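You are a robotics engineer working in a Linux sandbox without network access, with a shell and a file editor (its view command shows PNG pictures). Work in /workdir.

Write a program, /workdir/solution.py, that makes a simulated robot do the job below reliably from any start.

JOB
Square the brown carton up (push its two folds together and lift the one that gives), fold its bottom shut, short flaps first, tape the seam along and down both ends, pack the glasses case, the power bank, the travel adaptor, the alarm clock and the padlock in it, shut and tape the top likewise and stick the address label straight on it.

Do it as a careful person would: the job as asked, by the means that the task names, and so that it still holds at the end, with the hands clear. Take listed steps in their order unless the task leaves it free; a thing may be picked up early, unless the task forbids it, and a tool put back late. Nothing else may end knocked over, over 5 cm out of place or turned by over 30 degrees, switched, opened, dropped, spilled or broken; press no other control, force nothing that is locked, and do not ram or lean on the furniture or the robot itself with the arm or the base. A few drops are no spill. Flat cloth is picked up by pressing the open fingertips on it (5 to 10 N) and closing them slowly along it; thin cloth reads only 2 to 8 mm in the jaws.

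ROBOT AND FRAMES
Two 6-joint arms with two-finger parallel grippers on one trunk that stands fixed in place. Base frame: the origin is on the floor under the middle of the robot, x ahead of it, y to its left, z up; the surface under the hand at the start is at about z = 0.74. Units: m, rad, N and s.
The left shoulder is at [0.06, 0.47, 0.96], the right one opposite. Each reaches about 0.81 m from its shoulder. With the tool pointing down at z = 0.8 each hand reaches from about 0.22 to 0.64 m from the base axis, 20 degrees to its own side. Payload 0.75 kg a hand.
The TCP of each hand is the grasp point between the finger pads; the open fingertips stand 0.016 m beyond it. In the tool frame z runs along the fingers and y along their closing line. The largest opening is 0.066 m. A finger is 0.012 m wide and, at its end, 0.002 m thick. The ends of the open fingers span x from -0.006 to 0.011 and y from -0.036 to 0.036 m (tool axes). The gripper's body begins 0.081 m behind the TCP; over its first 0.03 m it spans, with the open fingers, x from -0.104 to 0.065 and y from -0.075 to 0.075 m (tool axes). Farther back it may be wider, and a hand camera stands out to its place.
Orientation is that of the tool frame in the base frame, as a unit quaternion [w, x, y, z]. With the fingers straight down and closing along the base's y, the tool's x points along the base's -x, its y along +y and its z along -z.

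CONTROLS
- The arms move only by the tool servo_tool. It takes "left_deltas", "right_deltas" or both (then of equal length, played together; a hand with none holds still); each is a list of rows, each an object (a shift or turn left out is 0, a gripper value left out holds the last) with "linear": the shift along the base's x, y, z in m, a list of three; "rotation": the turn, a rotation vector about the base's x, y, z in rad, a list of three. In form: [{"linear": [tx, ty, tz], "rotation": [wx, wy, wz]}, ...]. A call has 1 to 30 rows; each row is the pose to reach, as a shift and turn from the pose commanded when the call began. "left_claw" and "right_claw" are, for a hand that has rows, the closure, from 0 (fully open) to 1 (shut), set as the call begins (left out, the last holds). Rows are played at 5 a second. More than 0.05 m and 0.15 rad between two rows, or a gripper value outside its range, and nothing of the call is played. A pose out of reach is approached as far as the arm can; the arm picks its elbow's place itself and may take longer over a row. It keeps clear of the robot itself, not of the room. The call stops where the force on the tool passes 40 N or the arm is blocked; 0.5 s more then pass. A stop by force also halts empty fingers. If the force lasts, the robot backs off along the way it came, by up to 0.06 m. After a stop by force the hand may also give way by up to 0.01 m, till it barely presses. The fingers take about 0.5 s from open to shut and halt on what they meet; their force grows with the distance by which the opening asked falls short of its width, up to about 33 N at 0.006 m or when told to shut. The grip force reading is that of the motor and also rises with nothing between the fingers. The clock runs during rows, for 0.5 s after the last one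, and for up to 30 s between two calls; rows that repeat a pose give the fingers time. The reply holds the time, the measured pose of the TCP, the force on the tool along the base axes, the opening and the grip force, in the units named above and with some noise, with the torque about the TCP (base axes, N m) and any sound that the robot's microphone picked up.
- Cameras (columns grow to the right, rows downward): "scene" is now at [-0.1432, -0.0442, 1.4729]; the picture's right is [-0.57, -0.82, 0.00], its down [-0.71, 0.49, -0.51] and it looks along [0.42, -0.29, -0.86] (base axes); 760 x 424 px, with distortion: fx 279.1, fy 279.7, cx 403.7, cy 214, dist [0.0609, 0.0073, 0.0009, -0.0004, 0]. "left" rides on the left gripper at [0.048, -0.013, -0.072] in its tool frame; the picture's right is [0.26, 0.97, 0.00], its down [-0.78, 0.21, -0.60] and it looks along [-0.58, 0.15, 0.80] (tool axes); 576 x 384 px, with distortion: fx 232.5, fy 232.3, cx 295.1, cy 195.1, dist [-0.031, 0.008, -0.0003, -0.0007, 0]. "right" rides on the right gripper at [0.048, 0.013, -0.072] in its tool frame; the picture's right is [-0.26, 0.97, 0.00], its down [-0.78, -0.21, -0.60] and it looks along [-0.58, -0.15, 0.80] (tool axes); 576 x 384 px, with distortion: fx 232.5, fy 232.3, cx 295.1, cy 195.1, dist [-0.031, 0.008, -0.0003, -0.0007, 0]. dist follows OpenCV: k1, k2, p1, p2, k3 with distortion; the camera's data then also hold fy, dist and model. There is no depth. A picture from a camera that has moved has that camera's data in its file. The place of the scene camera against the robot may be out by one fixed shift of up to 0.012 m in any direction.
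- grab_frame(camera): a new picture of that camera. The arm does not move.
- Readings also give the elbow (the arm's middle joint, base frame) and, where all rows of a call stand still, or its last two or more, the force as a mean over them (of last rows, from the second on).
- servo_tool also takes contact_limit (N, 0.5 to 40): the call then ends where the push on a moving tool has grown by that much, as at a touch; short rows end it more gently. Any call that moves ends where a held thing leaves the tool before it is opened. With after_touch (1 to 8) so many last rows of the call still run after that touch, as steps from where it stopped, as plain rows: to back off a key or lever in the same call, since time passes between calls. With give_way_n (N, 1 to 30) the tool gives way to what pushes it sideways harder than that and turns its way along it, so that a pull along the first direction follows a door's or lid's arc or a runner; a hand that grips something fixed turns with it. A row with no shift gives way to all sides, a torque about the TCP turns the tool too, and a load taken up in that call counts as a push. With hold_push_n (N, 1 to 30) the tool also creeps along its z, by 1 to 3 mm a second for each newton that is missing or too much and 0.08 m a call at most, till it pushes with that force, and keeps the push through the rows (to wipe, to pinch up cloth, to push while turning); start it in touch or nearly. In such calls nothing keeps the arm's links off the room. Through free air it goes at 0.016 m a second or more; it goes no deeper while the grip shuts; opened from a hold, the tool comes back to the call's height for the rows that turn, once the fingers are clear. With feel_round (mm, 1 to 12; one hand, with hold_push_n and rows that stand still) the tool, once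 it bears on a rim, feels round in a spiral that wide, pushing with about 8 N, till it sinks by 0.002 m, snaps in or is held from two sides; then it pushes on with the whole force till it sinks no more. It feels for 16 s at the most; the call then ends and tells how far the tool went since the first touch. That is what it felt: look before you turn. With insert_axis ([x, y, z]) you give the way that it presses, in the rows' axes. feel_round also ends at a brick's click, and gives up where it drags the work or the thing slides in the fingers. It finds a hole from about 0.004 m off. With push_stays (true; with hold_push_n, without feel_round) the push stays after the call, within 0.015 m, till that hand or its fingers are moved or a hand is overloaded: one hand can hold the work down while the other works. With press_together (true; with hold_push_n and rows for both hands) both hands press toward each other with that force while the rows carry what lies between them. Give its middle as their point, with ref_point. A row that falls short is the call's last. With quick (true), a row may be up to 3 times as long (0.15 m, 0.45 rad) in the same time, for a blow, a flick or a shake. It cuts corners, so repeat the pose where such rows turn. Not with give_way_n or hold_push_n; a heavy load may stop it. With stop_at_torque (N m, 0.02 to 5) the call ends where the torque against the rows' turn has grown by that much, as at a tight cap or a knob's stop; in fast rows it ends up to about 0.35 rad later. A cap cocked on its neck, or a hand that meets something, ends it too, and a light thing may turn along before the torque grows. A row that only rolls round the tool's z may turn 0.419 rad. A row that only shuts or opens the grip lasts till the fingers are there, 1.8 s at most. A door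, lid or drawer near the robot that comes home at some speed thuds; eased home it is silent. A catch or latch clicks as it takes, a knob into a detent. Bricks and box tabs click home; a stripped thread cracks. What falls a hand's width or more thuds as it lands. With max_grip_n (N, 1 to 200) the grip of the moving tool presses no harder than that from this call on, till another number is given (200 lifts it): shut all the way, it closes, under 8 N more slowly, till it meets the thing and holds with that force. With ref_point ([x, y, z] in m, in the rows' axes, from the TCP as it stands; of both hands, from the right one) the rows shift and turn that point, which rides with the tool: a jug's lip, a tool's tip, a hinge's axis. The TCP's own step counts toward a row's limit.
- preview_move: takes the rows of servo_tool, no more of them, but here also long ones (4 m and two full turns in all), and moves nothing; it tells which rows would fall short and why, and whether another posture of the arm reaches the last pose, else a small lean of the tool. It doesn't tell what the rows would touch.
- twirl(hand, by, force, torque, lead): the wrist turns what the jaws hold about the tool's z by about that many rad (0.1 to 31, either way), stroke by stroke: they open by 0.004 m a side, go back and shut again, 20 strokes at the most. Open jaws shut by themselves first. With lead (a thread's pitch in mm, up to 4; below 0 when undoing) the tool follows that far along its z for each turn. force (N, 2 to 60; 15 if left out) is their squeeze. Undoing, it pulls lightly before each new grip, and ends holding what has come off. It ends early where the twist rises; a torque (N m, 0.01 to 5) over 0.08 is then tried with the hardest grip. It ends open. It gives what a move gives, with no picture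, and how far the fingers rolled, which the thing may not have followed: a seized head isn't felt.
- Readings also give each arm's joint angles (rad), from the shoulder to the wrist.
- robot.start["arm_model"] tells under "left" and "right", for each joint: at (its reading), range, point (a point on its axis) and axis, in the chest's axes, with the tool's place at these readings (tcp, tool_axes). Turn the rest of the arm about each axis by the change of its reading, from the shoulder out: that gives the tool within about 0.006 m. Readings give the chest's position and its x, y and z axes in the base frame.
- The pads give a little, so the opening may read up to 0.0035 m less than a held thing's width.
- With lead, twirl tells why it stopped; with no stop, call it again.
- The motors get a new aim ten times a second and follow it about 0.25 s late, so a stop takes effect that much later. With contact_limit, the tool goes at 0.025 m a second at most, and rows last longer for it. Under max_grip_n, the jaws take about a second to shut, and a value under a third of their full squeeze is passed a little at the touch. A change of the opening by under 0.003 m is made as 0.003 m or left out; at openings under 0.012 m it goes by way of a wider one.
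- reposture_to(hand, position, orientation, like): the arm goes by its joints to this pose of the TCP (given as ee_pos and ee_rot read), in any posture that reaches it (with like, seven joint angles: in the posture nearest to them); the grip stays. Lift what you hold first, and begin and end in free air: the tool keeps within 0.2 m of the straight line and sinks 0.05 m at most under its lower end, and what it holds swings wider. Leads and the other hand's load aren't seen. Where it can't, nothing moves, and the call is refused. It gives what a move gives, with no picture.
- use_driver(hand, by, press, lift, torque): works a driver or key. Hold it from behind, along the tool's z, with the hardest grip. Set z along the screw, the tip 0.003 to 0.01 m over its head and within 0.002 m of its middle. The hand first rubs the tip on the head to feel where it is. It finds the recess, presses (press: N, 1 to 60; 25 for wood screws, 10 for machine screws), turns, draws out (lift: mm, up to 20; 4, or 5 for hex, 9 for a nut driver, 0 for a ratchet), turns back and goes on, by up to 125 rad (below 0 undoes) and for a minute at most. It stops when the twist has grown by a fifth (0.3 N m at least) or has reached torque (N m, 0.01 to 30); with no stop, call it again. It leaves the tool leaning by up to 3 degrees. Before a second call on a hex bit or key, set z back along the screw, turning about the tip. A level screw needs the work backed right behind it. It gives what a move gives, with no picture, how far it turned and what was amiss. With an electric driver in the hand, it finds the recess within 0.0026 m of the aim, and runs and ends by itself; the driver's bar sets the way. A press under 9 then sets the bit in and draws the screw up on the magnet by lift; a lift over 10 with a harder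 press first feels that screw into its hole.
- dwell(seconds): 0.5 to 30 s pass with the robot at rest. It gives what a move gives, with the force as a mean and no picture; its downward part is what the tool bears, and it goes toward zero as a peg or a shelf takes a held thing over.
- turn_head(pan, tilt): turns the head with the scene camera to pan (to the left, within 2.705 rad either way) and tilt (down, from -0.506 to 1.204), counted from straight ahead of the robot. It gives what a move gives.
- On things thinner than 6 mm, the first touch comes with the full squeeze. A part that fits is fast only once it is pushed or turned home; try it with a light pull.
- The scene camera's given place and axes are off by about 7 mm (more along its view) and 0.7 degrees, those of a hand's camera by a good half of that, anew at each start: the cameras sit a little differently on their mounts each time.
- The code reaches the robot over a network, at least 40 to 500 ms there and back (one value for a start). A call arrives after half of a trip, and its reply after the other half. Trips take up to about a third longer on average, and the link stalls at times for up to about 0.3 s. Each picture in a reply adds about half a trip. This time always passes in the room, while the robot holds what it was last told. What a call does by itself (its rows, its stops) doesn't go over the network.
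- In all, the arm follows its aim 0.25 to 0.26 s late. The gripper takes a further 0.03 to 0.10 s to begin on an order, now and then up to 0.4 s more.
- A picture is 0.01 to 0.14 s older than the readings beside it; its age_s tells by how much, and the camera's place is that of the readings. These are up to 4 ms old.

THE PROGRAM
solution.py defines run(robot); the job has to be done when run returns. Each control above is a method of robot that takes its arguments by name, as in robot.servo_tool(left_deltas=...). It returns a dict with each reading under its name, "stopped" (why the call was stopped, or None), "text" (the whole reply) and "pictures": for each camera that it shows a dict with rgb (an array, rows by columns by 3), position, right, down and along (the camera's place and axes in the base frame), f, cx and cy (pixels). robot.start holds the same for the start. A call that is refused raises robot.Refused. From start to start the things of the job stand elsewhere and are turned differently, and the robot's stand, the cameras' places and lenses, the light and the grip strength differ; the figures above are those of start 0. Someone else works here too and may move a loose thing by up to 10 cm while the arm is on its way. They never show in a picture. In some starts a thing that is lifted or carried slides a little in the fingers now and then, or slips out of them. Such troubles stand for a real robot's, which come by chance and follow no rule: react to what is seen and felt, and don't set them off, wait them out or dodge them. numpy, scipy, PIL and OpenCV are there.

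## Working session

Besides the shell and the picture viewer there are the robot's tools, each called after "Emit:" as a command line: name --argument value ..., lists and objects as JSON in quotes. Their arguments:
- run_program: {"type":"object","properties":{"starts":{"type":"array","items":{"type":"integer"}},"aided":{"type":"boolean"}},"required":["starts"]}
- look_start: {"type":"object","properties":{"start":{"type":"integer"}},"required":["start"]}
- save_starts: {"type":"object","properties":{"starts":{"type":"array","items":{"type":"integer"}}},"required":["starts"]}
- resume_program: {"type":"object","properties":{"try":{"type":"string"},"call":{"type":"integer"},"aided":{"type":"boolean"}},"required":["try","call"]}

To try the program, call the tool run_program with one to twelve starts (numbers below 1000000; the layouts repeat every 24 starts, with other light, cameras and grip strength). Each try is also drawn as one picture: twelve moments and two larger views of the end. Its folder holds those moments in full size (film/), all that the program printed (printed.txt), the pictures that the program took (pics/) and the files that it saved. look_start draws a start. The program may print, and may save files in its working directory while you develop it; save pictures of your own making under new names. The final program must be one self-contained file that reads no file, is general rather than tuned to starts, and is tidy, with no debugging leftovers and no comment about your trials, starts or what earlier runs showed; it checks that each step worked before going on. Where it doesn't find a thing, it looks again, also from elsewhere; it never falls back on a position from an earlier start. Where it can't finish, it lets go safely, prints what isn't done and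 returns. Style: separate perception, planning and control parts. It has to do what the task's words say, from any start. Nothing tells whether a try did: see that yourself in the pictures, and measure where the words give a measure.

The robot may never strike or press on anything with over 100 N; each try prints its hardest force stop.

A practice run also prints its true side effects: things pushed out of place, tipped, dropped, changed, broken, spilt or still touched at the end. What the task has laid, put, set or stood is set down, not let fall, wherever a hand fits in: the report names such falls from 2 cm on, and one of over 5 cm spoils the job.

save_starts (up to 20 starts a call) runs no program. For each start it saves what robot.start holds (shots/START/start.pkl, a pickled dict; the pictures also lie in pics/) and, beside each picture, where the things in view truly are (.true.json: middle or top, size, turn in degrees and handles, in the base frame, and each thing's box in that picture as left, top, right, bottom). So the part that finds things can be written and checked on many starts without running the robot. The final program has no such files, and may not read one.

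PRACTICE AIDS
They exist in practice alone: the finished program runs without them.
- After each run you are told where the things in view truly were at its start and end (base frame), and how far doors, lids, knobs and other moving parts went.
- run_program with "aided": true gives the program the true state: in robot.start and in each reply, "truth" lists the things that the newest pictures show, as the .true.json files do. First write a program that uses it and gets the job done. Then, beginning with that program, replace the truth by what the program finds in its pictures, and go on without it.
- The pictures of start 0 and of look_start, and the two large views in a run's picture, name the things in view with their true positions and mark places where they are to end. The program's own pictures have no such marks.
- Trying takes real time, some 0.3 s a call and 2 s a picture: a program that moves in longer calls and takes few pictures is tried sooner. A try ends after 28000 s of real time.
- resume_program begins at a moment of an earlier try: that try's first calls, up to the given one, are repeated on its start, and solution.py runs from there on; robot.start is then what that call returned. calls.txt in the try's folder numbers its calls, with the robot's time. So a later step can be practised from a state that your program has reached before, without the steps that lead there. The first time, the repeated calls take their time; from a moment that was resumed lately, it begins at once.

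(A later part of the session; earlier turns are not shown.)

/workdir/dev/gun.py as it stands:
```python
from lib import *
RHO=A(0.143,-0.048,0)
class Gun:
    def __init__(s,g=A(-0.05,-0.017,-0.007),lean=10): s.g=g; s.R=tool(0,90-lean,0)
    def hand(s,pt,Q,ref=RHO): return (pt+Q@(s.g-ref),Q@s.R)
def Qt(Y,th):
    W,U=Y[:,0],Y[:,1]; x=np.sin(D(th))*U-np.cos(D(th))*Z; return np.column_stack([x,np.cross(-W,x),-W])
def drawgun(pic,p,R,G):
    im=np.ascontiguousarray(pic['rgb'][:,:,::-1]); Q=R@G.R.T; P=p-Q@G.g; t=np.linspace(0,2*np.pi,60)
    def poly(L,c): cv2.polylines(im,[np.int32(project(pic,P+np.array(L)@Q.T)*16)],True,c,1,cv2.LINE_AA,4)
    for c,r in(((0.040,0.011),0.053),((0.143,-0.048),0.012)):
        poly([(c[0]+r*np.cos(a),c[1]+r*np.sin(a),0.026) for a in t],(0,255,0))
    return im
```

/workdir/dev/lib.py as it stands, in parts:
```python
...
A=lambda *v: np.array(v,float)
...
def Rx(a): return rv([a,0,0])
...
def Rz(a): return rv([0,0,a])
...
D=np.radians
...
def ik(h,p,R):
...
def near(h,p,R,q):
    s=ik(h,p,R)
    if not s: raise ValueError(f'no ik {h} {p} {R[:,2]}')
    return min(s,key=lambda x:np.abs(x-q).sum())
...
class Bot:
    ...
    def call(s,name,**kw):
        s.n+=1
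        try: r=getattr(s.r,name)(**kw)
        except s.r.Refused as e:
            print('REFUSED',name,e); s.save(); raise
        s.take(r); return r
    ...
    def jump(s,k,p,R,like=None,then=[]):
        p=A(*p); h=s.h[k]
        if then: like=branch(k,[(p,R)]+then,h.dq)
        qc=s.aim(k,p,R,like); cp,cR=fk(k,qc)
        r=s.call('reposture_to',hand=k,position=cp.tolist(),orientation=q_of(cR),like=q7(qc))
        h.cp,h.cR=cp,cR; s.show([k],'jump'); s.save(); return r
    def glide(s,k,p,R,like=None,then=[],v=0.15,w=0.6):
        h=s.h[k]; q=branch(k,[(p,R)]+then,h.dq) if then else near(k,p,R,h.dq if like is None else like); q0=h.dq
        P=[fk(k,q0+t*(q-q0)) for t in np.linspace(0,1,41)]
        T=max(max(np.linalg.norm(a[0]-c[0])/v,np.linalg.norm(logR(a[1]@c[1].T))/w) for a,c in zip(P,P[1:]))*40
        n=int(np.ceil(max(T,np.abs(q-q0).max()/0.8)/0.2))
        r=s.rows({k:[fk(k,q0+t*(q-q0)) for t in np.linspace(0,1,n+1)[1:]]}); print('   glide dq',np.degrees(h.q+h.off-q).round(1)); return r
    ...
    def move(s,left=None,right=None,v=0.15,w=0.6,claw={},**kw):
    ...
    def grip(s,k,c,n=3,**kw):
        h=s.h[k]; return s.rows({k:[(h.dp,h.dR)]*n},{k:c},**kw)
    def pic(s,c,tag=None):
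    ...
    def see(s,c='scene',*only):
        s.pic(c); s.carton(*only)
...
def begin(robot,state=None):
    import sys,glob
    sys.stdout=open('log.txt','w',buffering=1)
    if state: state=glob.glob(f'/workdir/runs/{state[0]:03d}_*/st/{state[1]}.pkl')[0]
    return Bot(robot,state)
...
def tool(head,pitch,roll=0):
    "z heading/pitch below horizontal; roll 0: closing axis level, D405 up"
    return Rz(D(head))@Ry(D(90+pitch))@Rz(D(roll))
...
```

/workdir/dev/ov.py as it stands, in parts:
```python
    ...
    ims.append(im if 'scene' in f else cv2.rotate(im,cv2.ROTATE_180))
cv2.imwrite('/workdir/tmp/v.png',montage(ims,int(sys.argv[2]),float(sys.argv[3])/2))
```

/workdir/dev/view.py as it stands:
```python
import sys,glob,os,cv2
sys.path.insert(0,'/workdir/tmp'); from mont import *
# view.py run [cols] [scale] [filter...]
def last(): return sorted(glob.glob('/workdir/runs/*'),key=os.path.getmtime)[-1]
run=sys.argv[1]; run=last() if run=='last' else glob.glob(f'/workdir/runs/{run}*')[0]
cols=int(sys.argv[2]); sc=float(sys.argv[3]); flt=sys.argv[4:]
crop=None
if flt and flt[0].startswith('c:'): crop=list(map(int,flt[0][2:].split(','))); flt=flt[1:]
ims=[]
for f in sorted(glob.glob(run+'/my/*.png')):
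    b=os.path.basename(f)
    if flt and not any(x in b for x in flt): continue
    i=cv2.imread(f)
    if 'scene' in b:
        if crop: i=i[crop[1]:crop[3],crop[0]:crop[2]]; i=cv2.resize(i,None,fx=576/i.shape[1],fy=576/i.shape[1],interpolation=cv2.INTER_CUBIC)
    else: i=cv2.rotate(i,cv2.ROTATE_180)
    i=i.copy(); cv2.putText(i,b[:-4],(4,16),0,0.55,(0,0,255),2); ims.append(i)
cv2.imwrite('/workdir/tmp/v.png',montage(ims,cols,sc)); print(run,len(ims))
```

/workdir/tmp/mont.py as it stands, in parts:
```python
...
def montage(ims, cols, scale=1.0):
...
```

Emit:
resume_program --try "050_start14" --call 220 --aided true

```text
start 14: the program ran to its end; ended at 367 s after 27 calls; force stops 5, the hardest at 40 N; side effects: post gun is still touched; picture: runs/053_start14/film.png
truly, at the start (base frame, m): brown carton middle [0.497, -0.145, 0.742], turned -90.0 degrees; glasses case middle [0.437, 0.213, 0.757], turned -2.0 degrees; brown carton inside top [0.455, -0.145, 0.841], turned -90.0 degrees; power bank middle [0.427, 0.128, 0.751], turned 3.0 degrees; travel adaptor middle [0.559, 0.03, 0.759], turned -88.0 degrees; alarm clock middle [0.487, 0.043, 0.752], turned -95.0 degrees; padlock middle [0.41, 0.307, 0.749], turned -45.0 degrees; address label middle [0.63, 0.168, 0.815], turned -90.0 degrees; brown carton left bottom flap middle [0.403, -0.117, 0.749], turned to 0.0 degrees (shut 90.0, open 0.0); brown carton front bottom flap middle [0.399, -0.145, 0.742], turned to 0.0 degrees (shut 90.0, open 0.0); label feeder middle [0.648, 0.168, 0.777], turned -90.0 degrees; brown carton left wall middle [0.497, -0.117, 0.749], turned to 2.0 degrees (shut 90.0, open 0.0); brown carton back bottom flap middle [0.399, -0.34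, 0.752], turned to 0.0 degrees (shut 90.0, open 0.0); brown carton right bottom flap middle [0.403, -0.368, 0.745], turned to -0.0 degrees (shut 90.0, open 0.0)
truly, at the end (base frame, m): brown carton middle [0.35, -0.196, 0.886], turned -79.0 degrees; glasses case middle [0.437, 0.213, 0.757], turned -2.0 degrees; brown carton inside top [0.448, -0.177, 0.929], turned -79.0 degrees; power bank middle [0.432, 0.134, 0.751], turned 4.0 degrees; alarm clock middle [0.5, 0.343, 0.752], turned -95.0 degrees; padlock middle [0.41, 0.307, 0.749], turned -45.0 degrees; address label middle [0.63, 0.168, 0.815], turned -90.0 degrees; red tape gun middle [0.403, 0.033, 0.948], turned -84.0 degrees; brown carton left wall middle [0.423, -0.052, 0.886], turned to 89.9 degrees (shut 90.0, open 0.0); brown carton left bottom flap middle [0.433, -0.101, 0.931], turned to 90.0 degrees (shut 90.0, open 0.0); brown carton left top flap middle [0.423, -0.052, 0.793], turned to -0.0 degrees (shut 90.0, open 0.0); label feeder middle [0.648, 0.168, 0.777], turned -90.0 degrees; brown carton back bottom flap middle [0.497, -0.167, 0.934], turned to 90.2 degrees (shut 90.0, open 0.0); brown carton front bottom flap middle [0.399, -0.186, 0.934], turned to 90.2 degrees (shut 90.0, open 0.0); brown carton back wall middle [0.545, -0.157, 0.886], turned to 90.1 degrees (shut 90.0, open 0.0); brown carton back top flap middle [0.545, -0.157, 0.789], turned to -0.1 degrees (shut 90.0, open 0.0)
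truly, parts that move: brown carton left bottom flap turns from 90 (shut) to 0 (open) degrees: 0 at the start, 0 to 90 on the way, 90 at the end; brown carton front bottom flap turns from 90 (shut) to 0 (open) degrees: 0 at the start, 0 to 90.2 on the way, 90.2 at the end; brown carton left wall turns from 90 (shut) to 0 (open) degrees: 2 at the start, 2 to 89.9 on the way, 89.9 at the end; brown carton back bottom flap turns from 90 (shut) to 0 (open) degrees: 0 at the start, 0 to 90.3 on the way, 90.2 at the end; brown carton right bottom flap turns from 90 (shut) to 0 (open) degrees: -0 at the start, -0 to 90 on the way, 90 at the end; brown carton back wall turns from 90 (shut) to 0 (open) degrees: 90.1 at the start, 90.1 to 90.1 on the way, 90.1 at the end; brown carton left top flap turns from 90 (shut) to 0 (open) degrees: -0 at the start, -0 to -0 on the way, -0 at the end; brown carton back top flap turns from 90 (shut) to 0 (open) degrees: -0.1 at the start, -0.1 to -0.1 on the way, -0.1 at the end
```

```bash
cd /workdir; dev/log 50 | cut -c1-260 | sed 's/back=90.1 backB=90.2 frontB=90.2 left=89.9 leftB=90//'; python3 - <<'E'
import cv2,glob,sys
sys.path.insert(0,'tmp'); from mont import *
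ims=[]
for f in sorted(glob.glob('runs/053*/my/*left.png')):
    i=cv2.rotate(cv2.imread(f),cv2.ROTATE_180)[130:384,170:400].copy(); cv2.putText(i,f[-12:-4],(4,16),0,0.5,(0,0,255),1); ims.append(i)
cv2.imwrite('tmp/v.png',montage(ims,5,1.25))
E
```

```text
/workdir/runs/053_start14/
[221 t=344.9] r p=[0.404 0.076 1.111] err=[-4.1 4.7 -5.4] rerr=[1.6 1. 0.2] f=[-4.2 -16.9 -4.7] op=0.0217 g=21.0
 T  rightB=90 | carton [0.346, -0.176, 0.886] yaw -78.0 tilt 90; gun [0.402, 0.025, 1.081] yaw -80.0 tilt 89
[224 t=348.0] r p=[0.404 0.098 1.089] err=[1.2 0.8 -6.] rerr=[1.8 1.1 0.1] f=[-3.6 -21.3 -6.6] op=0.0217 g=21.2
 T  rightB=90 | carton [0.346, -0.176, 0.886] yaw -78.0 tilt 90; gun [0.403, 0.043, 1.065] yaw -80.0 tilt 89
[227 t=350.8] r p=[0.404 0.1 1.065] err=[2.6 -2.9 -3.4] rerr=[1.5 0.6 -0.3] f=[-1.1 -5.5 -1.5] op=0.0217 g=21.0
 T  | carton [0.347, -0.18, 0.886] yaw -78.0 tilt 90; gun [0.403, 0.045, 1.043] yaw -80.0 tilt 90
[230 t=353.9] r p=[0.402 0.105 1.031] err=[1.7 -0.9 -3.1] rerr=[1.3 0.4 -0.5] f=[1.5 0.6 0.2] op=0.0217 g=20.8
 T  rightB=90 | carton [0.347, -0.18, 0.886] yaw -78.0 tilt 90; gun [0.402, 0.049, 1.01] yaw -80.0 tilt 90
[233 t=356.2] r p=[0.403 0.1 1.004] err=[-2.9 18.7 -45.] rerr=[-6.5 0.2 -0.5] f=[-3.5 -18.1 -4.2] op=0.0217 g=21.1 STOP stopped in row 3 (right hand): the force on the tool passed its limit at 40 N (the readings are from after the stop); the commanded pose is 
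 >> heard: snap
 >> stopped in row 3 (right hand): the force on the tool passed its limit at 40 N (the readings are from after the stop); the commanded pose is now the measured one
 T  rightB=90 | carton [0.348, -0.184, 0.886] yaw -78.0 tilt 90; gun [0.402, 0.045, 0.983] yaw -81.0 tilt 88
[236 t=358.5] r p=[0.405 0.097 0.995] err=[-6.9 41.4 -68.7] rerr=[-14.7 -1.1 -0.7] f=[-3.5 -15.6 -4.] op=0.0217 g=20.8 STOP stopped in row 3 (right hand): the force on the tool passed its limit at 40 N (the readings are from after the stop); the commanded pose
 >> stopped in row 3 (right hand): the force on the tool passed its limit at 40 N (the readings are from after the stop); the commanded pose is now the measured one
 T  rightB=90 | carton [0.349, -0.19, 0.886] yaw -78.0 tilt 90; gun [0.403, 0.042, 0.973] yaw -82.0 tilt 88
[239 t=360.9] r p=[0.406 0.091 0.988] err=[-11.3 64.3 -85.6] rerr=[-22.5 -2.3 -1.] f=[-3.1 -11.3 -3.8] op=0.0217 g=21.0 STOP stopped in row 3 (right hand): the force on the tool passed its limit at 40 N (the readings are from after the stop); the commanded pos
 >> stopped in row 3 (right hand): the force on the tool passed its limit at 40 N (the readings are from after the stop); the commanded pose is now the measured one
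 T  | carton [0.349, -0.191, 0.886] yaw -78.0 tilt 90; gun [0.404, 0.038, 0.963] yaw -83.0 tilt 88
[242 t=363.3] r p=[0.408 0.087 0.983] err=[-15.6 88.7 -93.4] rerr=[-29.8 -3.8 -1.3] f=[-3.3 -13.2 -3.] op=0.0217 g=20.7 STOP stopped in row 3 (right hand): the force on the tool passed its limit at 40 N (the readings are from after the stop); the commanded pos
 >> stopped in row 3 (right hand): the force on the tool passed its limit at 40 N (the readings are from after the stop); the commanded pose is now the measured one
 T  rightB=90 | carton [0.35, -0.196, 0.886] yaw -79.0 tilt 90; gun [0.405, 0.035, 0.957] yaw -84.0 tilt 88
[245 t=365.6] r p=[0.407 0.084 0.976] err=[-10.7 57. -126.] rerr=[-28.2 -3.3 -1.3] f=[-3.5 -14. -4.3] op=0.0217 g=20.6 STOP stopped in row 3 (right hand): the force on the tool passed its limit at 40 N (the readings are from after the stop); the commanded pose
 >> stopped in row 3 (right hand): the force on the tool passed its limit at 40 N (the readings are from after the stop); the commanded pose is now the measured one
 T back=90.1 backB=90.2 frontB=90.2 frontT=1.1 left=89.9 leftB=90 | carton [0.35, -0.196, 0.886] yaw -79.0 tilt 90; gun [0.403, 0.033, 0.948] yaw -84.0 tilt 88
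```

View /workdir/tmp/v.png

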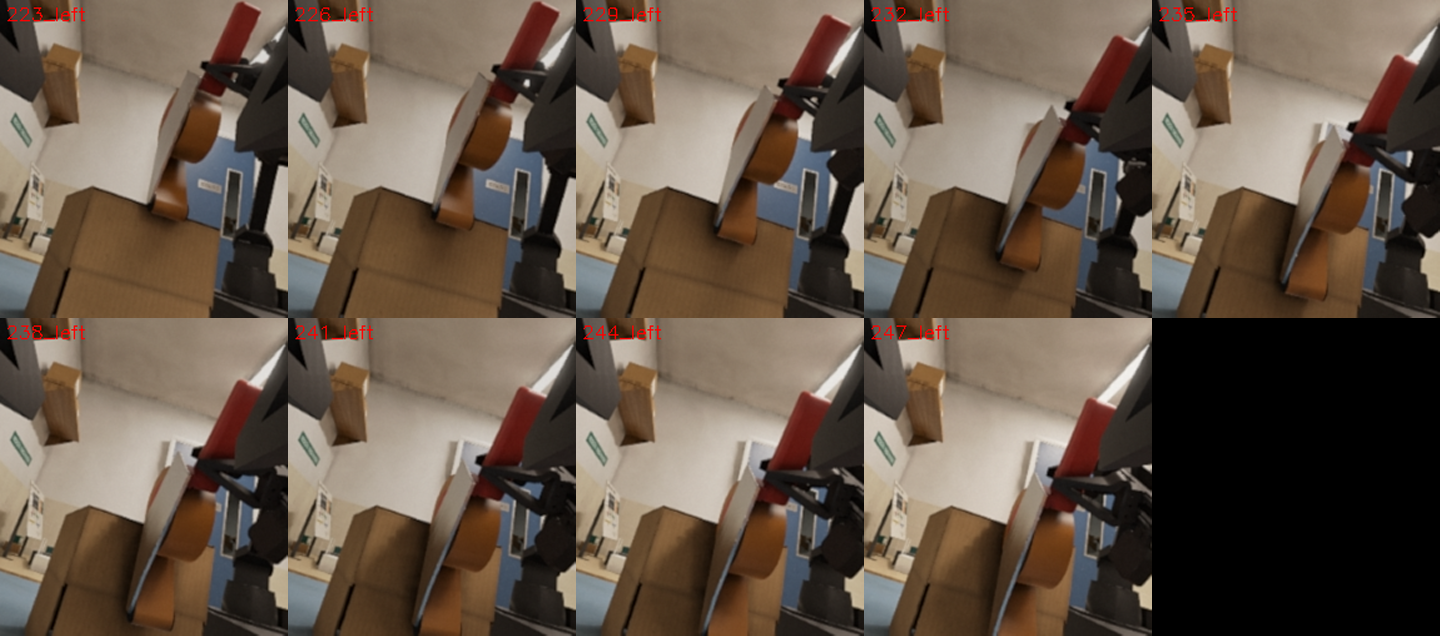

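```bash
cd /workdir
cat > solution.py <<'E'
import sys; sys.path.insert(0,'/workdir/dev')
from steps import *
def run(robot):
    b=begin(robot,(53,235)); HL,HR=b.h['left'],b.h['right']
    G=Gun(lean=10); HR.F=Z*0; print(np.degrees(HR.dq))
    c=A(0.445,-0.16,0.9363); Y=Rz(D(12)); W,U=Y[:,0],Y[:,1]
    def T(u,z,th): return G.hand(c+U*u+Z*z+W*0.006,Qt(Y,th))
    q=HR.dq+D(A(6,-12,0,0,0,0)); b.glide('right',*fk('right',q)); 
    q=HR.dq+D(A(0,-35,25,0,0,0)); b.glide('right',*fk('right',q),v=0.08); b.pic('left')
    b.glide('right',*T(-0.05,0.12,-15)); b.pic('left'); b.see()
    b.move(left=(A(0.42,0.16,0.95),tool(-80,0,0))); b.pic('left')
    b.move(right=T(-0.3,0.08,-30)); b.see()
    b.glide('right',A(0.47,-0.5,1.0),tool(90,-5,180)); b.pic('right')
    b.glide('right',A(0.42,-0.5,1.0),tool(60,-5,180)); b.pic('right')
E
BOX="dict(centre=[0.347,-0.194,0.886],yaw=-80)" dev/dry
```

```text
step too big call 236 right
dry ok
```

```bash
cd /workdir; sed -i "s/b.glide('right',\*fk('right',q)); /b.glide('right',*fk('right',q),v=0.05)/" solution.py; BOX="dict(centre=[0.347,-0.194,0.886],yaw=-80)" dev/dry
```

```text
dry ok
```

Emit:
resume_program --try "053_start14" --call 235 --aided true

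```text
start 14: the program crashed; ended at 359 s after 2 calls; force stops 2, the hardest at 40 N; side effects: post gun is still touched; post gun does not stay where it was left; picture: runs/054_start14/film.png
truly, at the start (base frame, m): brown carton middle [0.497, -0.145, 0.742], turned -90.0 degrees; glasses case middle [0.437, 0.213, 0.757], turned -2.0 degrees; brown carton inside top [0.455, -0.145, 0.841], turned -90.0 degrees; power bank middle [0.427, 0.128, 0.751], turned 3.0 degrees; travel adaptor middle [0.559, 0.03, 0.759], turned -88.0 degrees; alarm clock middle [0.487, 0.043, 0.752], turned -95.0 degrees; padlock middle [0.41, 0.307, 0.749], turned -45.0 degrees; address label middle [0.63, 0.168, 0.815], turned -90.0 degrees; brown carton left bottom flap middle [0.403, -0.117, 0.749], turned to 0.0 degrees (shut 90.0, open 0.0); brown carton front bottom flap middle [0.399, -0.145, 0.742], turned to 0.0 degrees (shut 90.0, open 0.0); label feeder middle [0.648, 0.168, 0.777], turned -90.0 degrees; brown carton left wall middle [0.497, -0.117, 0.749], turned to 2.0 degrees (shut 90.0, open 0.0); brown carton back bottom flap middle [0.399, -0.34, 0.752], turned to 0.0 degrees (shut 90.0, open 0.0); brown carton right bottom flap middle [0.403, -0.368, 0.745], turned to -0.0 degrees (shut 90.0, open 0.0)
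truly, at the end (base frame, m): brown carton middle [0.348, -0.184, 0.886], turned -78.0 degrees; glasses case middle [0.437, 0.213, 0.757], turned -2.0 degrees; brown carton inside top [0.445, -0.164, 0.929], turned -78.0 degrees; power bank middle [0.432, 0.134, 0.751], turned 4.0 degrees; travel adaptor middle [0.545, 0.079, 0.759], turned -137.0 degrees; alarm clock middle [0.5, 0.343, 0.752], turned -95.0 degrees; padlock middle [0.41, 0.307, 0.749], turned -45.0 degrees; address label middle [0.63, 0.168, 0.815], turned -90.0 degrees; red tape gun middle [0.389, 0.054, 0.99], turned -80.0 degrees; brown carton left wall middle [0.419, -0.04, 0.886], turned to 89.9 degrees (shut 90.0, open 0.0); brown carton left bottom flap middle [0.429, -0.088, 0.931], turned to 90.0 degrees (shut 90.0, open 0.0); label feeder middle [0.648, 0.168, 0.777], turned -90.0 degrees; brown carton left top flap middle [0.419, -0.04, 0.793], turned to -0.0 degrees (shut 90.0, open 0.0); brown carton front bottom flap middle [0.396, -0.174, 0.934], turned to 90.2 degrees (shut 90.0, open 0.0); brown carton back bottom flap middle [0.494, -0.153, 0.934], turned to 90.2 degrees (shut 90.0, open 0.0); brown carton back wall middle [0.542, -0.143, 0.886], turned to 90.1 degrees (shut 90.0, open 0.0)
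truly, parts that move: brown carton left bottom flap turns from 90 (shut) to 0 (open) degrees: 0 at the start, 0 to 90 on the way, 90 at the end; brown carton front bottom flap turns from 90 (shut) to 0 (open) degrees: 0 at the start, 0 to 90.2 on the way, 90.2 at the end; brown carton left wall turns from 90 (shut) to 0 (open) degrees: 2 at the start, 2 to 89.9 on the way, 89.9 at the end; brown carton back bottom flap turns from 90 (shut) to 0 (open) degrees: 0 at the start, 0 to 90.2 on the way, 90.2 at the end; brown carton right bottom flap turns from 90 (shut) to 0 (open) degrees: -0 at the start, -0 to 90 on the way, 90 at the end; brown carton back wall turns from 90 (shut) to 0 (open) degrees: 90.1 at the start, 90.1 to 90.1 on the way, 90.1 at the end; brown carton left top flap turns from 90 (shut) to 0 (open) degrees: -0 at the start, -0 to -0 on the way, -0 at the end
Traceback (most recent call last):
  File "solution.py", line 9, in run
    q=HR.dq+D(A(0,-35,25,0,0,0)); b.glide('right',*fk('right',q),v=0.08); b.pic('left')
                                  ~~~~~~~^^^^^^^^^^^^^^^^^^^^^^^^^^^^^^^
  File "/workdir/dev/lib.py", line 135, in glide
    r=s.rows({k:[fk(k,q0+t*(q-q0)) for t in np.linspace(0,1,n+1)[1:]]}); print('   glide dq',np.degrees(h.q+h.off-q).round(1)); return r
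  File "/workdir/dev/lib.py", line 146, in rows
    r=s.call('servo_tool',**a)
  File "/workdir/dev/lib.py", line 105, in call
    try: r=getattr(s.r,name)(**kw)
           ~~~~~~~~~~~~~~~~~^^^^^^
Refused: row 1 steps farther than a row can; nothing moved
```

```bash
cd /workdir; cat > solution.py <<'E'
import sys; sys.path.insert(0,'/workdir/dev')
from steps import *
def run(robot):
    b=begin(robot,(54,236)); HL,HR=b.h['left'],b.h['right']
    HR.F=Z*0; HR.load=None
    b.call('servo_tool',right_deltas=[{}]*4,right_claw=0.0)
    b.jump('right',A(0.35,-0.1,1.15),tool(40,10,180),like=HR.dq+D(A(0,-50,50,0,0,0)))
    b.jump('right',A(0.47,-0.42,1.0),tool(90,15,0)); b.pic('right'); b.see()
    b.jump('left',A(0.42,0.08,0.98),tool(-80,15,0)); b.pic('left')
E
BOX="dict(centre=[0.347,-0.194,0.886],yaw=-80)" dev/dry
```

```text
Traceback (most recent call last):
  File "/workdir/dev/dry", line 28, in <module>
    runpy.run_path('/workdir/solution.py')['run'](R()); sys.stderr.write('dry ok\n')
    ~~~~~~~~~~~~~~~~~~~~~~~~~~~~~~~~~~~~~~~~~~~~~^^^^^
  File "/workdir/solution.py", line 6, in run
    b.call('servo_tool',right_deltas=[{}]*4,right_claw=0.0)
    ~~~~~~^^^^^^^^^^^^^^^^^^^^^^^^^^^^^^^^^^^^^^^^^^^^^^^^^
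  File "/workdir/dev/dry", line 15, in call
    p2=A(*d['linear']);Q2=rv(d['rotation'])
          ~^^^^^^^^^^
KeyError: 'linear'
```

```bash
cd /workdir; sed -i "s/right_deltas=\[{}\]\*4/right_deltas=[dict(linear=[0,0,0],rotation=[0,0,0])]*4/; s/,like=HR.dq+D(A(0,-50,50,0,0,0)))/)/" solution.py; BOX="dict(centre=[0.347,-0.194,0.886],yaw=-80)" dev/dry
```

```text
dry ok
```

Emit:
resume_program --try "054_start14" --call 236

```text
start 14: the program ran to its end; ended at 370 s after 7 calls; force stops 1, the hardest at 40 N; side effects: none; picture: runs/055_start14/film.png
truly, at the start (base frame, m): brown carton middle [0.497, -0.145, 0.742], turned -90.0 degrees; glasses case middle [0.437, 0.213, 0.757], turned -2.0 degrees; brown carton inside top [0.455, -0.145, 0.841], turned -90.0 degrees; power bank middle [0.427, 0.128, 0.751], turned 3.0 degrees; travel adaptor middle [0.559, 0.03, 0.759], turned -88.0 degrees; alarm clock middle [0.487, 0.043, 0.752], turned -95.0 degrees; padlock middle [0.41, 0.307, 0.749], turned -45.0 degrees; address label middle [0.63, 0.168, 0.815], turned -90.0 degrees; brown carton left bottom flap middle [0.403, -0.117, 0.749], turned to 0.0 degrees (shut 90.0, open 0.0); brown carton front bottom flap middle [0.399, -0.145, 0.742], turned to 0.0 degrees (shut 90.0, open 0.0); label feeder middle [0.648, 0.168, 0.777], turned -90.0 degrees; brown carton left wall middle [0.497, -0.117, 0.749], turned to 2.0 degrees (shut 90.0, open 0.0); brown carton back bottom flap middle [0.399, -0.34, 0.752], turned to 0.0 degrees (shut 90.0, open 0.0); brown carton right bottom flap middle [0.403, -0.368, 0.745], turned to -0.0 degrees (shut 90.0, open 0.0)
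truly, at the end (base frame, m): brown carton middle [0.392, -0.375, 0.886], turned -72.0 degrees; glasses case middle [0.438, 0.218, 0.757], turned -7.0 degrees; brown carton inside top [0.487, -0.345, 0.929], turned -72.0 degrees; power bank middle [0.43, 0.157, 0.751], turned -20.0 degrees; travel adaptor middle [0.545, 0.079, 0.759], turned -137.0 degrees; alarm clock middle [0.5, 0.343, 0.752], turned -95.0 degrees; padlock middle [0.41, 0.307, 0.749], turned -45.0 degrees; address label middle [0.63, 0.168, 0.815], turned -90.0 degrees; brown carton front bottom flap middle [0.439, -0.36, 0.934], turned to 90.2 degrees (shut 90.0, open 0.0); brown carton back bottom flap middle [0.534, -0.33, 0.934], turned to 90.2 degrees (shut 90.0, open 0.0); brown carton left bottom flap middle [0.463, -0.271, 0.931], turned to 90.0 degrees (shut 90.0, open 0.0); brown carton back wall middle [0.581, -0.314, 0.886], turned to 90.1 degrees (shut 90.0, open 0.0); red tape gun middle [0.433, -0.067, 0.789], turned 114.0 degrees; brown carton front top flap middle [0.393, -0.375, 0.789], turned to 1.1 degrees (shut 90.0, open 0.0); brown carton left wall middle [0.448, -0.224, 0.886], turned to 89.9 degrees (shut 90.0, open 0.0); brown carton back top flap middle [0.581, -0.314, 0.789], turned to -0.1 degrees (shut 90.0, open 0.0)
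truly, parts that move: brown carton left bottom flap turns from 90 (shut) to 0 (open) degrees: 0 at the start, 0 to 90 on the way, 90 at the end; brown carton front bottom flap turns from 90 (shut) to 0 (open) degrees: 0 at the start, 0 to 90.2 on the way, 90.2 at the end; brown carton left wall turns from 90 (shut) to 0 (open) degrees: 2 at the start, 2 to 89.9 on the way, 89.9 at the end; brown carton back bottom flap turns from 90 (shut) to 0 (open) degrees: 0 at the start, 0 to 90.2 on the way, 90.2 at the end; brown carton right bottom flap turns from 90 (shut) to 0 (open) degrees: -0 at the start, -0 to 90 on the way, 90 at the end; brown carton left top flap turns from 90 (shut) to 0 (open) degrees: -0 at the start, -0 to 1.5 on the way, 1.5 at the end; brown carton back wall turns from 90 (shut) to 0 (open) degrees: 90.1 at the start, 90.1 to 90.1 on the way, 90.1 at the end; brown carton right top flap turns from 90 (shut) to 0 (open) degrees: 0.4 at the start, 0.4 to 0.4 on the way, 0.4 at the end
```

```bash
cd /workdir; python3 dev/view.py last 3 0.8 c:350,60,650,330
```

```text
/workdir/runs/055_start14 3
```

View /workdir/tmp/v.png

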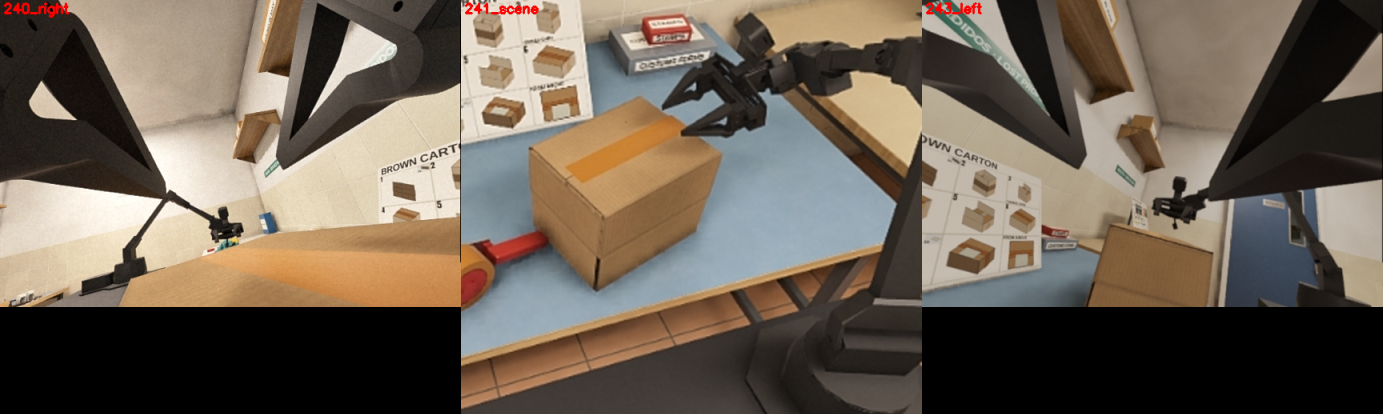

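```bash
cd /workdir; cat > solution.py <<'E'
import sys; sys.path.insert(0,'/workdir/dev')
from steps import *
def run(robot):
    b=begin(robot,(55,243)); HL,HR=b.h['left'],b.h['right']
    b.move(right=(A(0.53,-0.56,1.02),tool(100,25,0))); b.pic('right')
    b.move(right=(A(0.50,-0.33,1.08),tool(100,60,0))); b.pic('right')
E
BOX="dict(centre=[0.347,-0.194,0.886],yaw=-80)" dev/dry
```

```text
limit call 243 right [-0.38  0.52  1.43 -2.14 -1.83  1.02]
joint jump call 243 right [-0.4   0.53  1.45 -2.06 -1.83  1.02] [-0.4   0.59  1.29  0.98  1.91 -2.09]
dry ok
```

```bash
cd /workdir; sed -i "s/tool(100,25,0)/tool(85,25,0)/; s/A(0.53,-0.56,1.02)/A(0.50,-0.56,1.02)/; s/tool(100,60,0)/tool(85,55,0)/; s/0.50,-0.33,1.08/0.48,-0.33,1.05/" solution.py; BOX="dict(centre=[0.347,-0.194,0.886],yaw=-80)" dev/dry
```

```text
joint jump call 243 right [-0.48  0.49  1.46 -2.09 -1.8   1.05] [-0.51  0.52  1.35  0.96  1.85 -2.06]
dry ok
```

```bash
cd /workdir; sed -i "s/tool(85,25,0)/tool(70,30,0)/; s/A(0.50,-0.56,1.02)/A(0.47,-0.56,1.02)/" solution.py; BOX="dict(centre=[0.347,-0.194,0.886],yaw=-80)" dev/dry
```

```text
dry ok
```

Emit:
resume_program --try "055_start14" --call 243

```text
start 14: the program ran to its end; ended at 376 s after 4 calls; force stops 1, the hardest at 40 N; side effects: none; picture: runs/056_start14/film.png
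truly, at the start (base frame, m): brown carton middle [0.497, -0.145, 0.742], turned -90.0 degrees; glasses case middle [0.437, 0.213, 0.757], turned -2.0 degrees; brown carton inside top [0.455, -0.145, 0.841], turned -90.0 degrees; power bank middle [0.427, 0.128, 0.751], turned 3.0 degrees; travel adaptor middle [0.559, 0.03, 0.759], turned -88.0 degrees; alarm clock middle [0.487, 0.043, 0.752], turned -95.0 degrees; padlock middle [0.41, 0.307, 0.749], turned -45.0 degrees; address label middle [0.63, 0.168, 0.815], turned -90.0 degrees; brown carton left bottom flap middle [0.403, -0.117, 0.749], turned to 0.0 degrees (shut 90.0, open 0.0); brown carton front bottom flap middle [0.399, -0.145, 0.742], turned to 0.0 degrees (shut 90.0, open 0.0); label feeder middle [0.648, 0.168, 0.777], turned -90.0 degrees; brown carton left wall middle [0.497, -0.117, 0.749], turned to 2.0 degrees (shut 90.0, open 0.0); brown carton back bottom flap middle [0.399, -0.34, 0.752], turned to 0.0 degrees (shut 90.0, open 0.0); brown carton right bottom flap middle [0.403, -0.368, 0.745], turned to -0.0 degrees (shut 90.0, open 0.0)
truly, at the end (base frame, m): brown carton middle [0.392, -0.375, 0.886], turned -72.0 degrees; glasses case middle [0.438, 0.218, 0.757], turned -7.0 degrees; brown carton inside top [0.487, -0.345, 0.929], turned -72.0 degrees; power bank middle [0.43, 0.157, 0.751], turned -20.0 degrees; travel adaptor middle [0.545, 0.079, 0.759], turned -137.0 degrees; alarm clock middle [0.5, 0.343, 0.752], turned -95.0 degrees; padlock middle [0.41, 0.307, 0.749], turned -45.0 degrees; address label middle [0.63, 0.168, 0.815], turned -90.0 degrees; brown carton front bottom flap middle [0.439, -0.36, 0.934], turned to 90.2 degrees (shut 90.0, open 0.0); brown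 carton back bottom flap middle [0.534, -0.33, 0.934], turned to 90.2 degrees (shut 90.0, open 0.0); brown carton left bottom flap middle [0.463, -0.271, 0.931], turned to 90.0 degrees (shut 90.0, open 0.0); brown carton back wall middle [0.581, -0.314, 0.886], turned to 90.1 degrees (shut 90.0, open 0.0); brown carton left wall middle [0.448, -0.224, 0.886], turned to 89.9 degrees (shut 90.0, open 0.0); red tape gun middle [0.433, -0.067, 0.789], turned 114.0 degrees; brown carton front top flap middle [0.393, -0.375, 0.789], turned to 1.1 degrees (shut 90.0, open 0.0); brown carton back top flap middle [0.581, -0.314, 0.789], turned to -0.1 degrees (shut 90.0, open 0.0)
truly, parts that move: brown carton left bottom flap turns from 90 (shut) to 0 (open) degrees: 0 at the start, 0 to 90 on the way, 90 at the end; brown carton front bottom flap turns from 90 (shut) to 0 (open) degrees: 0 at the start, 0 to 90.2 on the way, 90.2 at the end; brown carton left wall turns from 90 (shut) to 0 (open) degrees: 2 at the start, 2 to 89.9 on the way, 89.9 at the end; brown carton back bottom flap turns from 90 (shut) to 0 (open) degrees: 0 at the start, 0 to 90.2 on the way, 90.2 at the end; brown carton right bottom flap turns from 90 (shut) to 0 (open) degrees: -0 at the start, -0 to 90 on the way, 90 at the end; brown carton left top flap turns from 90 (shut) to 0 (open) degrees: -0 at the start, -0 to 1.5 on the way, 1.5 at the end; brown carton back wall turns from 90 (shut) to 0 (open) degrees: 90.1 at the start, 90.1 to 90.1 on the way, 90.1 at the end; brown carton right top flap turns from 90 (shut) to 0 (open) degrees: 0.4 at the start, 0.4 to 0.4 on the way, 0.4 at the end
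```

```bash
cd /workdir; python3 dev/view.py last 2 1
```

```text
/workdir/runs/056_start14 2
```

View /workdir/tmp/v.png

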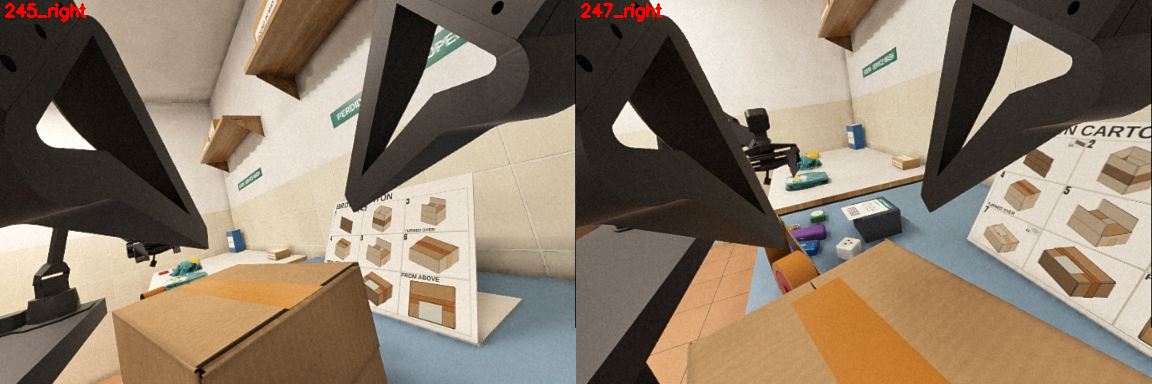

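```bash
cd /workdir
python3 - <<'E'
s=open('dev/gun.py').read()
s=s.replace("lean=10): s.g=g; s.R=tool(0,90-lean,0)","lean=10,roll=0): s.g=g; s.R=tool(0,90-lean,roll)")
open('dev/gun.py','w').write(s)
E
cat > solution.py <<'E'
import sys; sys.path.insert(0,'/workdir/dev')
from steps import *
def run(robot):
    b=begin(robot,(46,169)); HL,HR=b.h['left'],b.h['right']
    P=A(0.511,-0.57,0.769); Q=Rz(D(5)); G=Gun(lean=3,roll=180); O=np.zeros(3)
    p,R=G.hand(P,Q@Rx(D(-7)),O); p=G.hand(P,Q,O)[0]
    q=[q for q in ik('right',p+Z*0.07,R) if q[4]<0][0]; print(np.degrees(q))
    b.jump('right',p+Z*0.14,R,like=near('right',p+Z*0.14,R,q))
    b.move(right=(p+Z*0.05,R),claw={'right':0}); b.move(right=(p,R),v=0.05); b.grip('right',1,6,max_grip_n=200); b.pic('right'); b.see('scene','gun')
    pv=A(0.04,0.064,-0.027); pw=P+Q@pv
    HR.load=(0.2,G.R.T@(A(0.03,0,0)-G.g))
    b.move(right=[G.hand(pw+A(0,-0.03,0.002)*a/75,Q@Rx(-D(a)),pv) for a in (15,30,45,60,75)],w=0.4); b.pic('right'); b.see('scene','gun')
    HR.load=(0.37,G.R.T@(A(0.03,0,0)-G.g))
    c=A(0.445,-0.1767,0.9363); Y=Rz(D(10)); W,U=Y[:,0],Y[:,1]
    def T(u,z,th): return G.hand(c+U*u+Z*z,Qt(Y,th))
    p,R=T(-0.19,-0.05,75)
    b.move(right=[(HR.dp+Z*0.1,None),(p-U*0.02,Rz(D(-45))@R),(p,R)],v=0.1,w=0.5); b.pic('right'); b.see('scene','gun'); print(np.degrees(HR.dq))
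E
BOX="dict(centre=[0.347,-0.194,0.886],yaw=-80)" dev/dry; cat tmp/dry/log.txt | grep -v '^\[.*t='
```

```text
[-14.0994  21.8745 106.5037 172.2754 -46.7357 -14.2244]
   >> 
   >> 
   >> 
   >> 
   >> 
   >> 
[-25.982   29.0608 132.3017 -40.5625 -74.8354  87.0151]dry ok
```

```bash
cd /workdir; cat >> solution.py <<'E'
    HR.Fat=G.R.T@(RHO-G.g)
    b.move(right=T(-0.155,-0.075,75),v=0.05); b.see('scene','gun')
    z=-0.075
    for F in (2,3.5,5,6.5,8):
        HR.F=U*F; HL.F=-Z*20-U*F*0.5; b.move(right=T(-0.1405,z,75),left=(None,None),v=0.03); b.grip('right',1,2); z+=0.013; b.move(right=T(-0.1405,z,75),v=0.04); b.see('scene','gun')
E
BOX="dict(centre=[0.347,-0.194,0.886],yaw=-80)" dev/dry
```

```text
dry ok
```

Emit:
resume_program --try "046_start14" --call 169 --aided true

```text
start 14: the program ran to its end; ended at 316 s after 34 calls; force stops 0; side effects: post carton back bottom is still touched; post carton front bottom is still touched; post gun is still touched; picture: runs/057_start14/film.png
truly, at the start (base frame, m): brown carton middle [0.497, -0.145, 0.742], turned -90.0 degrees; glasses case middle [0.437, 0.213, 0.757], turned -2.0 degrees; brown carton inside top [0.455, -0.145, 0.841], turned -90.0 degrees; power bank middle [0.427, 0.128, 0.751], turned 3.0 degrees; travel adaptor middle [0.559, 0.03, 0.759], turned -88.0 degrees; alarm clock middle [0.487, 0.043, 0.752], turned -95.0 degrees; padlock middle [0.41, 0.307, 0.749], turned -45.0 degrees; address label middle [0.63, 0.168, 0.815], turned -90.0 degrees; brown carton left bottom flap middle [0.403, -0.117, 0.749], turned to 0.0 degrees (shut 90.0, open 0.0); brown carton front bottom flap middle [0.399, -0.145, 0.742], turned to 0.0 degrees (shut 90.0, open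 0.0); label feeder middle [0.648, 0.168, 0.777], turned -90.0 degrees; brown carton left wall middle [0.497, -0.117, 0.749], turned to 2.0 degrees (shut 90.0, open 0.0); brown carton back bottom flap middle [0.399, -0.34, 0.752], turned to 0.0 degrees (shut 90.0, open 0.0); brown carton right bottom flap middle [0.403, -0.368, 0.745], turned to -0.0 degrees (shut 90.0, open 0.0)
truly, at the end (base frame, m): brown carton middle [0.347, -0.194, 0.886], turned -80.0 degrees; glasses case middle [0.437, 0.213, 0.757], turned -2.0 degrees; brown carton inside top [0.445, -0.177, 0.929], turned -80.0 degrees; power bank middle [0.432, 0.134, 0.751], turned 4.0 degrees; travel adaptor middle [0.545, 0.079, 0.759], turned -137.0 degrees; alarm clock middle [0.5, 0.343, 0.752], turned -95.0 degrees; padlock middle [0.41, 0.307, 0.749], turned -45.0 degrees; address label middle [0.63, 0.168, 0.815], turned -90.0 degrees; brown carton left bottom flap middle [0.432, -0.101, 0.931], turned to 90.0 degrees (shut 90.0, open 0.0); brown carton left wall middle [0.424, -0.052, 0.886], turned to 89.9 degrees (shut 90.0, open 0.0); red tape gun middle [0.498, -0.464, 0.912], turned 95.0 degrees; brown carton front bottom flap middle [0.396, -0.185, 0.934], turned to 90.2 degrees (shut 90.0, open 0.0); brown carton back bottom flap middle [0.495, -0.169, 0.934], turned to 90.2 degrees (shut 90.0, open 0.0); brown carton back wall middle [0.543, -0.16, 0.886], turned to 90.1 degrees (shut 90.0, open 0.0); brown carton left top flap middle [0.424, -0.052, 0.793], turned to -0.0 degrees (shut 90.0, open 0.0); brown carton right bottom flap middle [0.458, -0.253, 0.931], turned to 90.0 degrees (shut 90.0, open 0.0)
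truly, parts that move: brown carton left bottom flap turns from 90 (shut) to 0 (open) degrees: 0 at the start, 0 to 90 on the way, 90 at the end; brown carton front bottom flap turns from 90 (shut) to 0 (open) degrees: 0 at the start, 0 to 90.2 on the way, 90.2 at the end; brown carton left wall turns from 90 (shut) to 0 (open) degrees: 2 at the start, 2 to 89.9 on the way, 89.9 at the end; brown carton back bottom flap turns from 90 (shut) to 0 (open) degrees: 0 at the start, 0 to 90.2 on the way, 90.2 at the end; brown carton right bottom flap turns from 90 (shut) to 0 (open) degrees: -0 at the start, -0 to 90 on the way, 90 at the end; brown carton back wall turns from 90 (shut) to 0 (open) degrees: 90.1 at the start, 90.1 to 90.1 on the way, 90.1 at the end; brown carton left top flap turns from 90 (shut) to 0 (open) degrees: -0 at the start, -0 to -0 on the way, -0 at the end; brown carton front top flap turns from 90 (shut) to 0 (open) degrees: 3.8 at the start, 3.8 to 3.8 on the way, 3.8 at the end
```

```bash
cd /workdir; dev/log 50 | cut -c1-200 | sed 's/back=90.1 backB=90.2 frontB=90.2 left=89.9 leftB=90 rightB=90//' | grep -v '\] l p'; python3 dev/view.py last 4 0.62 c:400,60,700,330 174 175 177 180 181 203
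```

```text
/workdir/runs/057_start14/
[-14.0994 21.8745 106.5037 172.2754 -46.7357 -14.2244]
[170 t=275.1] jump r p=[0.463 -0.591 0.903] err=[0.3 0.2 0.5] rerr=[0.1 -0. 0.2] f=[-8.4 3. -0.5] op=0.066 g=0.0
[171 t=276.5] r p=[0.462 -0.593 0.813] err=[-0.9 -1.9 0.6] rerr=[-0.3 -0.1 -0.5] f=[1.9 -0.4 4.3] op=0.066 g=0.1
[172 t=278.6] r p=[0.462 -0.592 0.764] err=[-0.5 -0.9 1.8] rerr=[-0.2 -0.3 -0.3] f=[1. -1. 3.4] op=0.066 g=0.1
[173 t=281.0] r p=[0.463 -0.592 0.763] err=[0. -0.6 1.3] rerr=[-0.2 -0.3 0.3] f=[3.9 -0.8 6.7] op=0.0223 g=21.5
 T  | carton [0.347, -0.194, 0.886] yaw -80.0 tilt 90; gun [0.511, -0.573, 0.769] yaw 7.0 tilt 0
[176 t=285.8] r p=[0.456 -0.542 0.827] err=[-0.1 0.5 -0.4] rerr=[-0.1 1.1 0.2] f=[-6. -2.7 1.6] op=0.022 g=21.1
 T  | carton [0.347, -0.194, 0.886] yaw -80.0 tilt 90; gun [0.507, -0.535, 0.809] yaw -4.0 tilt 71
[179 t=292.2] r p=[0.518 -0.555 0.908] err=[-0.4 -0.7 1.4] rerr=[-1. -0.7 -0.1] f=[-5.5 2.3 3.1] op=0.022 g=21.0
 T  | carton [0.347, -0.194, 0.886] yaw -80.0 tilt 90; gun [0.509, -0.512, 0.875] yaw 90.0 tilt 90
[-25.982 29.0608 132.3017 -40.5625 -74.8354 87.0151]
[182 t=295.0] r p=[0.512 -0.519 0.882] err=[-0.2 0.4 1.] rerr=[-0.9 -0.3 0.2] f=[1.4 -1.7 0.5] op=0.022 g=21.1
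 T  | carton [0.347, -0.194, 0.886] yaw -80.0 tilt 90; gun [0.503, -0.478, 0.851] yaw 90.0 tilt 90
[184 t=296.9] r p=[0.51 -0.505 0.881] err=[-0.5 0.8 -0.8] rerr=[-1. -0.3 0.3] f=[4.2 -4. -12.9] op=0.022 g=20.7
[185 t=298.1] r p=[0.51 -0.505 0.881] err=[-0.5 0.8 -0.7] rerr=[-0.9 -0.3 0.2] f=[5.4 -2.7 -12.3] op=0.022 g=20.6
[186 t=299.4] r p=[0.51 -0.504 0.894] err=[0.1 1. -0.7] rerr=[-1.4 -0.7 0.2] f=[5. -3.4 -16.8] op=0.022 g=20.4
 T  | carton [0.347, -0.194, 0.886] yaw -80.0 tilt 90; gun [0.501, -0.463, 0.861] yaw 90.0 tilt 90
[188 t=300.9] r p=[0.51 -0.504 0.894] err=[-0.3 1. -0.6] rerr=[-1.3 -0.6 0.1] f=[4.6 -3. -16.2] op=0.022 g=20.9
[189 t=302.1] r p=[0.51 -0.504 0.894] err=[-0.4 1.1 -0.4] rerr=[-1.4 -0.6 0.1] f=[4.6 -3.3 -15.7] op=0.022 g=20.9
[190 t=303.3] r p=[0.51 -0.504 0.907] err=[-0.5 1.8 -0.3] rerr=[-2. -0.7 0.2] f=[5.3 -4.2 -16.1] op=0.022 g=20.9
 T  | carton [0.347, -0.194, 0.886] yaw -80.0 tilt 90; gun [0.5, -0.463, 0.874] yaw 91.0 tilt 90
[192 t=304.8] r p=[0.509 -0.504 0.907] err=[-0.9 1.6 -0.7] rerr=[-1.9 -0.5 0.2] f=[4. -4.6 -15.8] op=0.022 g=20.5
[193 t=306.1] r p=[0.509 -0.504 0.907] err=[-0.9 1.6 -0.6] rerr=[-1.9 -0.6 0.2] f=[4.5 -4.1 -15.1] op=0.022 g=21.7
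[194 t=307.3] r p=[0.51 -0.503 0.919] err=[-0. 2. -1.1] rerr=[-1.9 -0.6 0.4] f=[6.7 -4.8 -16.6] op=0.022 g=21.3
 T  | carton [0.347, -0.194, 0.886] yaw -80.0 tilt 90; gun [0.5, -0.463, 0.886] yaw 92.0 tilt 90
[196 t=308.8] r p=[0.51 -0.503 0.919] err=[-0.2 2. -1.] rerr=[-2. -0.5 0.4] f=[7.2 -6.1 -16.1] op=0.022 g=21.0
[197 t=310.0] r p=[0.51 -0.503 0.919] err=[-0.3 2. -0.9] rerr=[-2. -0.5 0.4] f=[6. -5.5 -15.] op=0.022 g=20.8
[198 t=311.2] r p=[0.51 -0.503 0.933] err=[0. 2.6 -0.2] rerr=[-2.2 -0.8 0.6] f=[7.8 -5.3 -16.6] op=0.022 g=20.9
 T back=90.1 backB=90.2 frontB=90.2 left=89.8 leftB=90 rightB=90 | carton [0.347, -0.194, 0.886] yaw -80.0 tilt 90; gun [0.5, -0.463, 0.899] yaw 93.0 tilt 91
[200 t=312.7] r p=[0.51 -0.503 0.933] err=[-0.1 2.5 -0.4] rerr=[-2.2 -0.7 0.4] f=[7.5 -8.1 -16.3] op=0.022 g=21.4
[201 t=313.9] r p=[0.51 -0.503 0.933] err=[-0.1 2.6 -0.] rerr=[-2.3 -0.7 0.5] f=[6.2 -6.9 -15.5] op=0.022 g=21.1
[202 t=315.1] r p=[0.509 -0.502 0.946] err=[-0.9 3.8 0.] rerr=[-2.8 -0.9 0.8] f=[7.6 -7.8 -16.7] op=0.0223 g=20.9
 T  | carton [0.347, -0.194, 0.886] yaw -80.0 tilt 90; gun [0.498, -0.464, 0.912] yaw 95.0 tilt 92
/workdir/runs/057_start14 6
```

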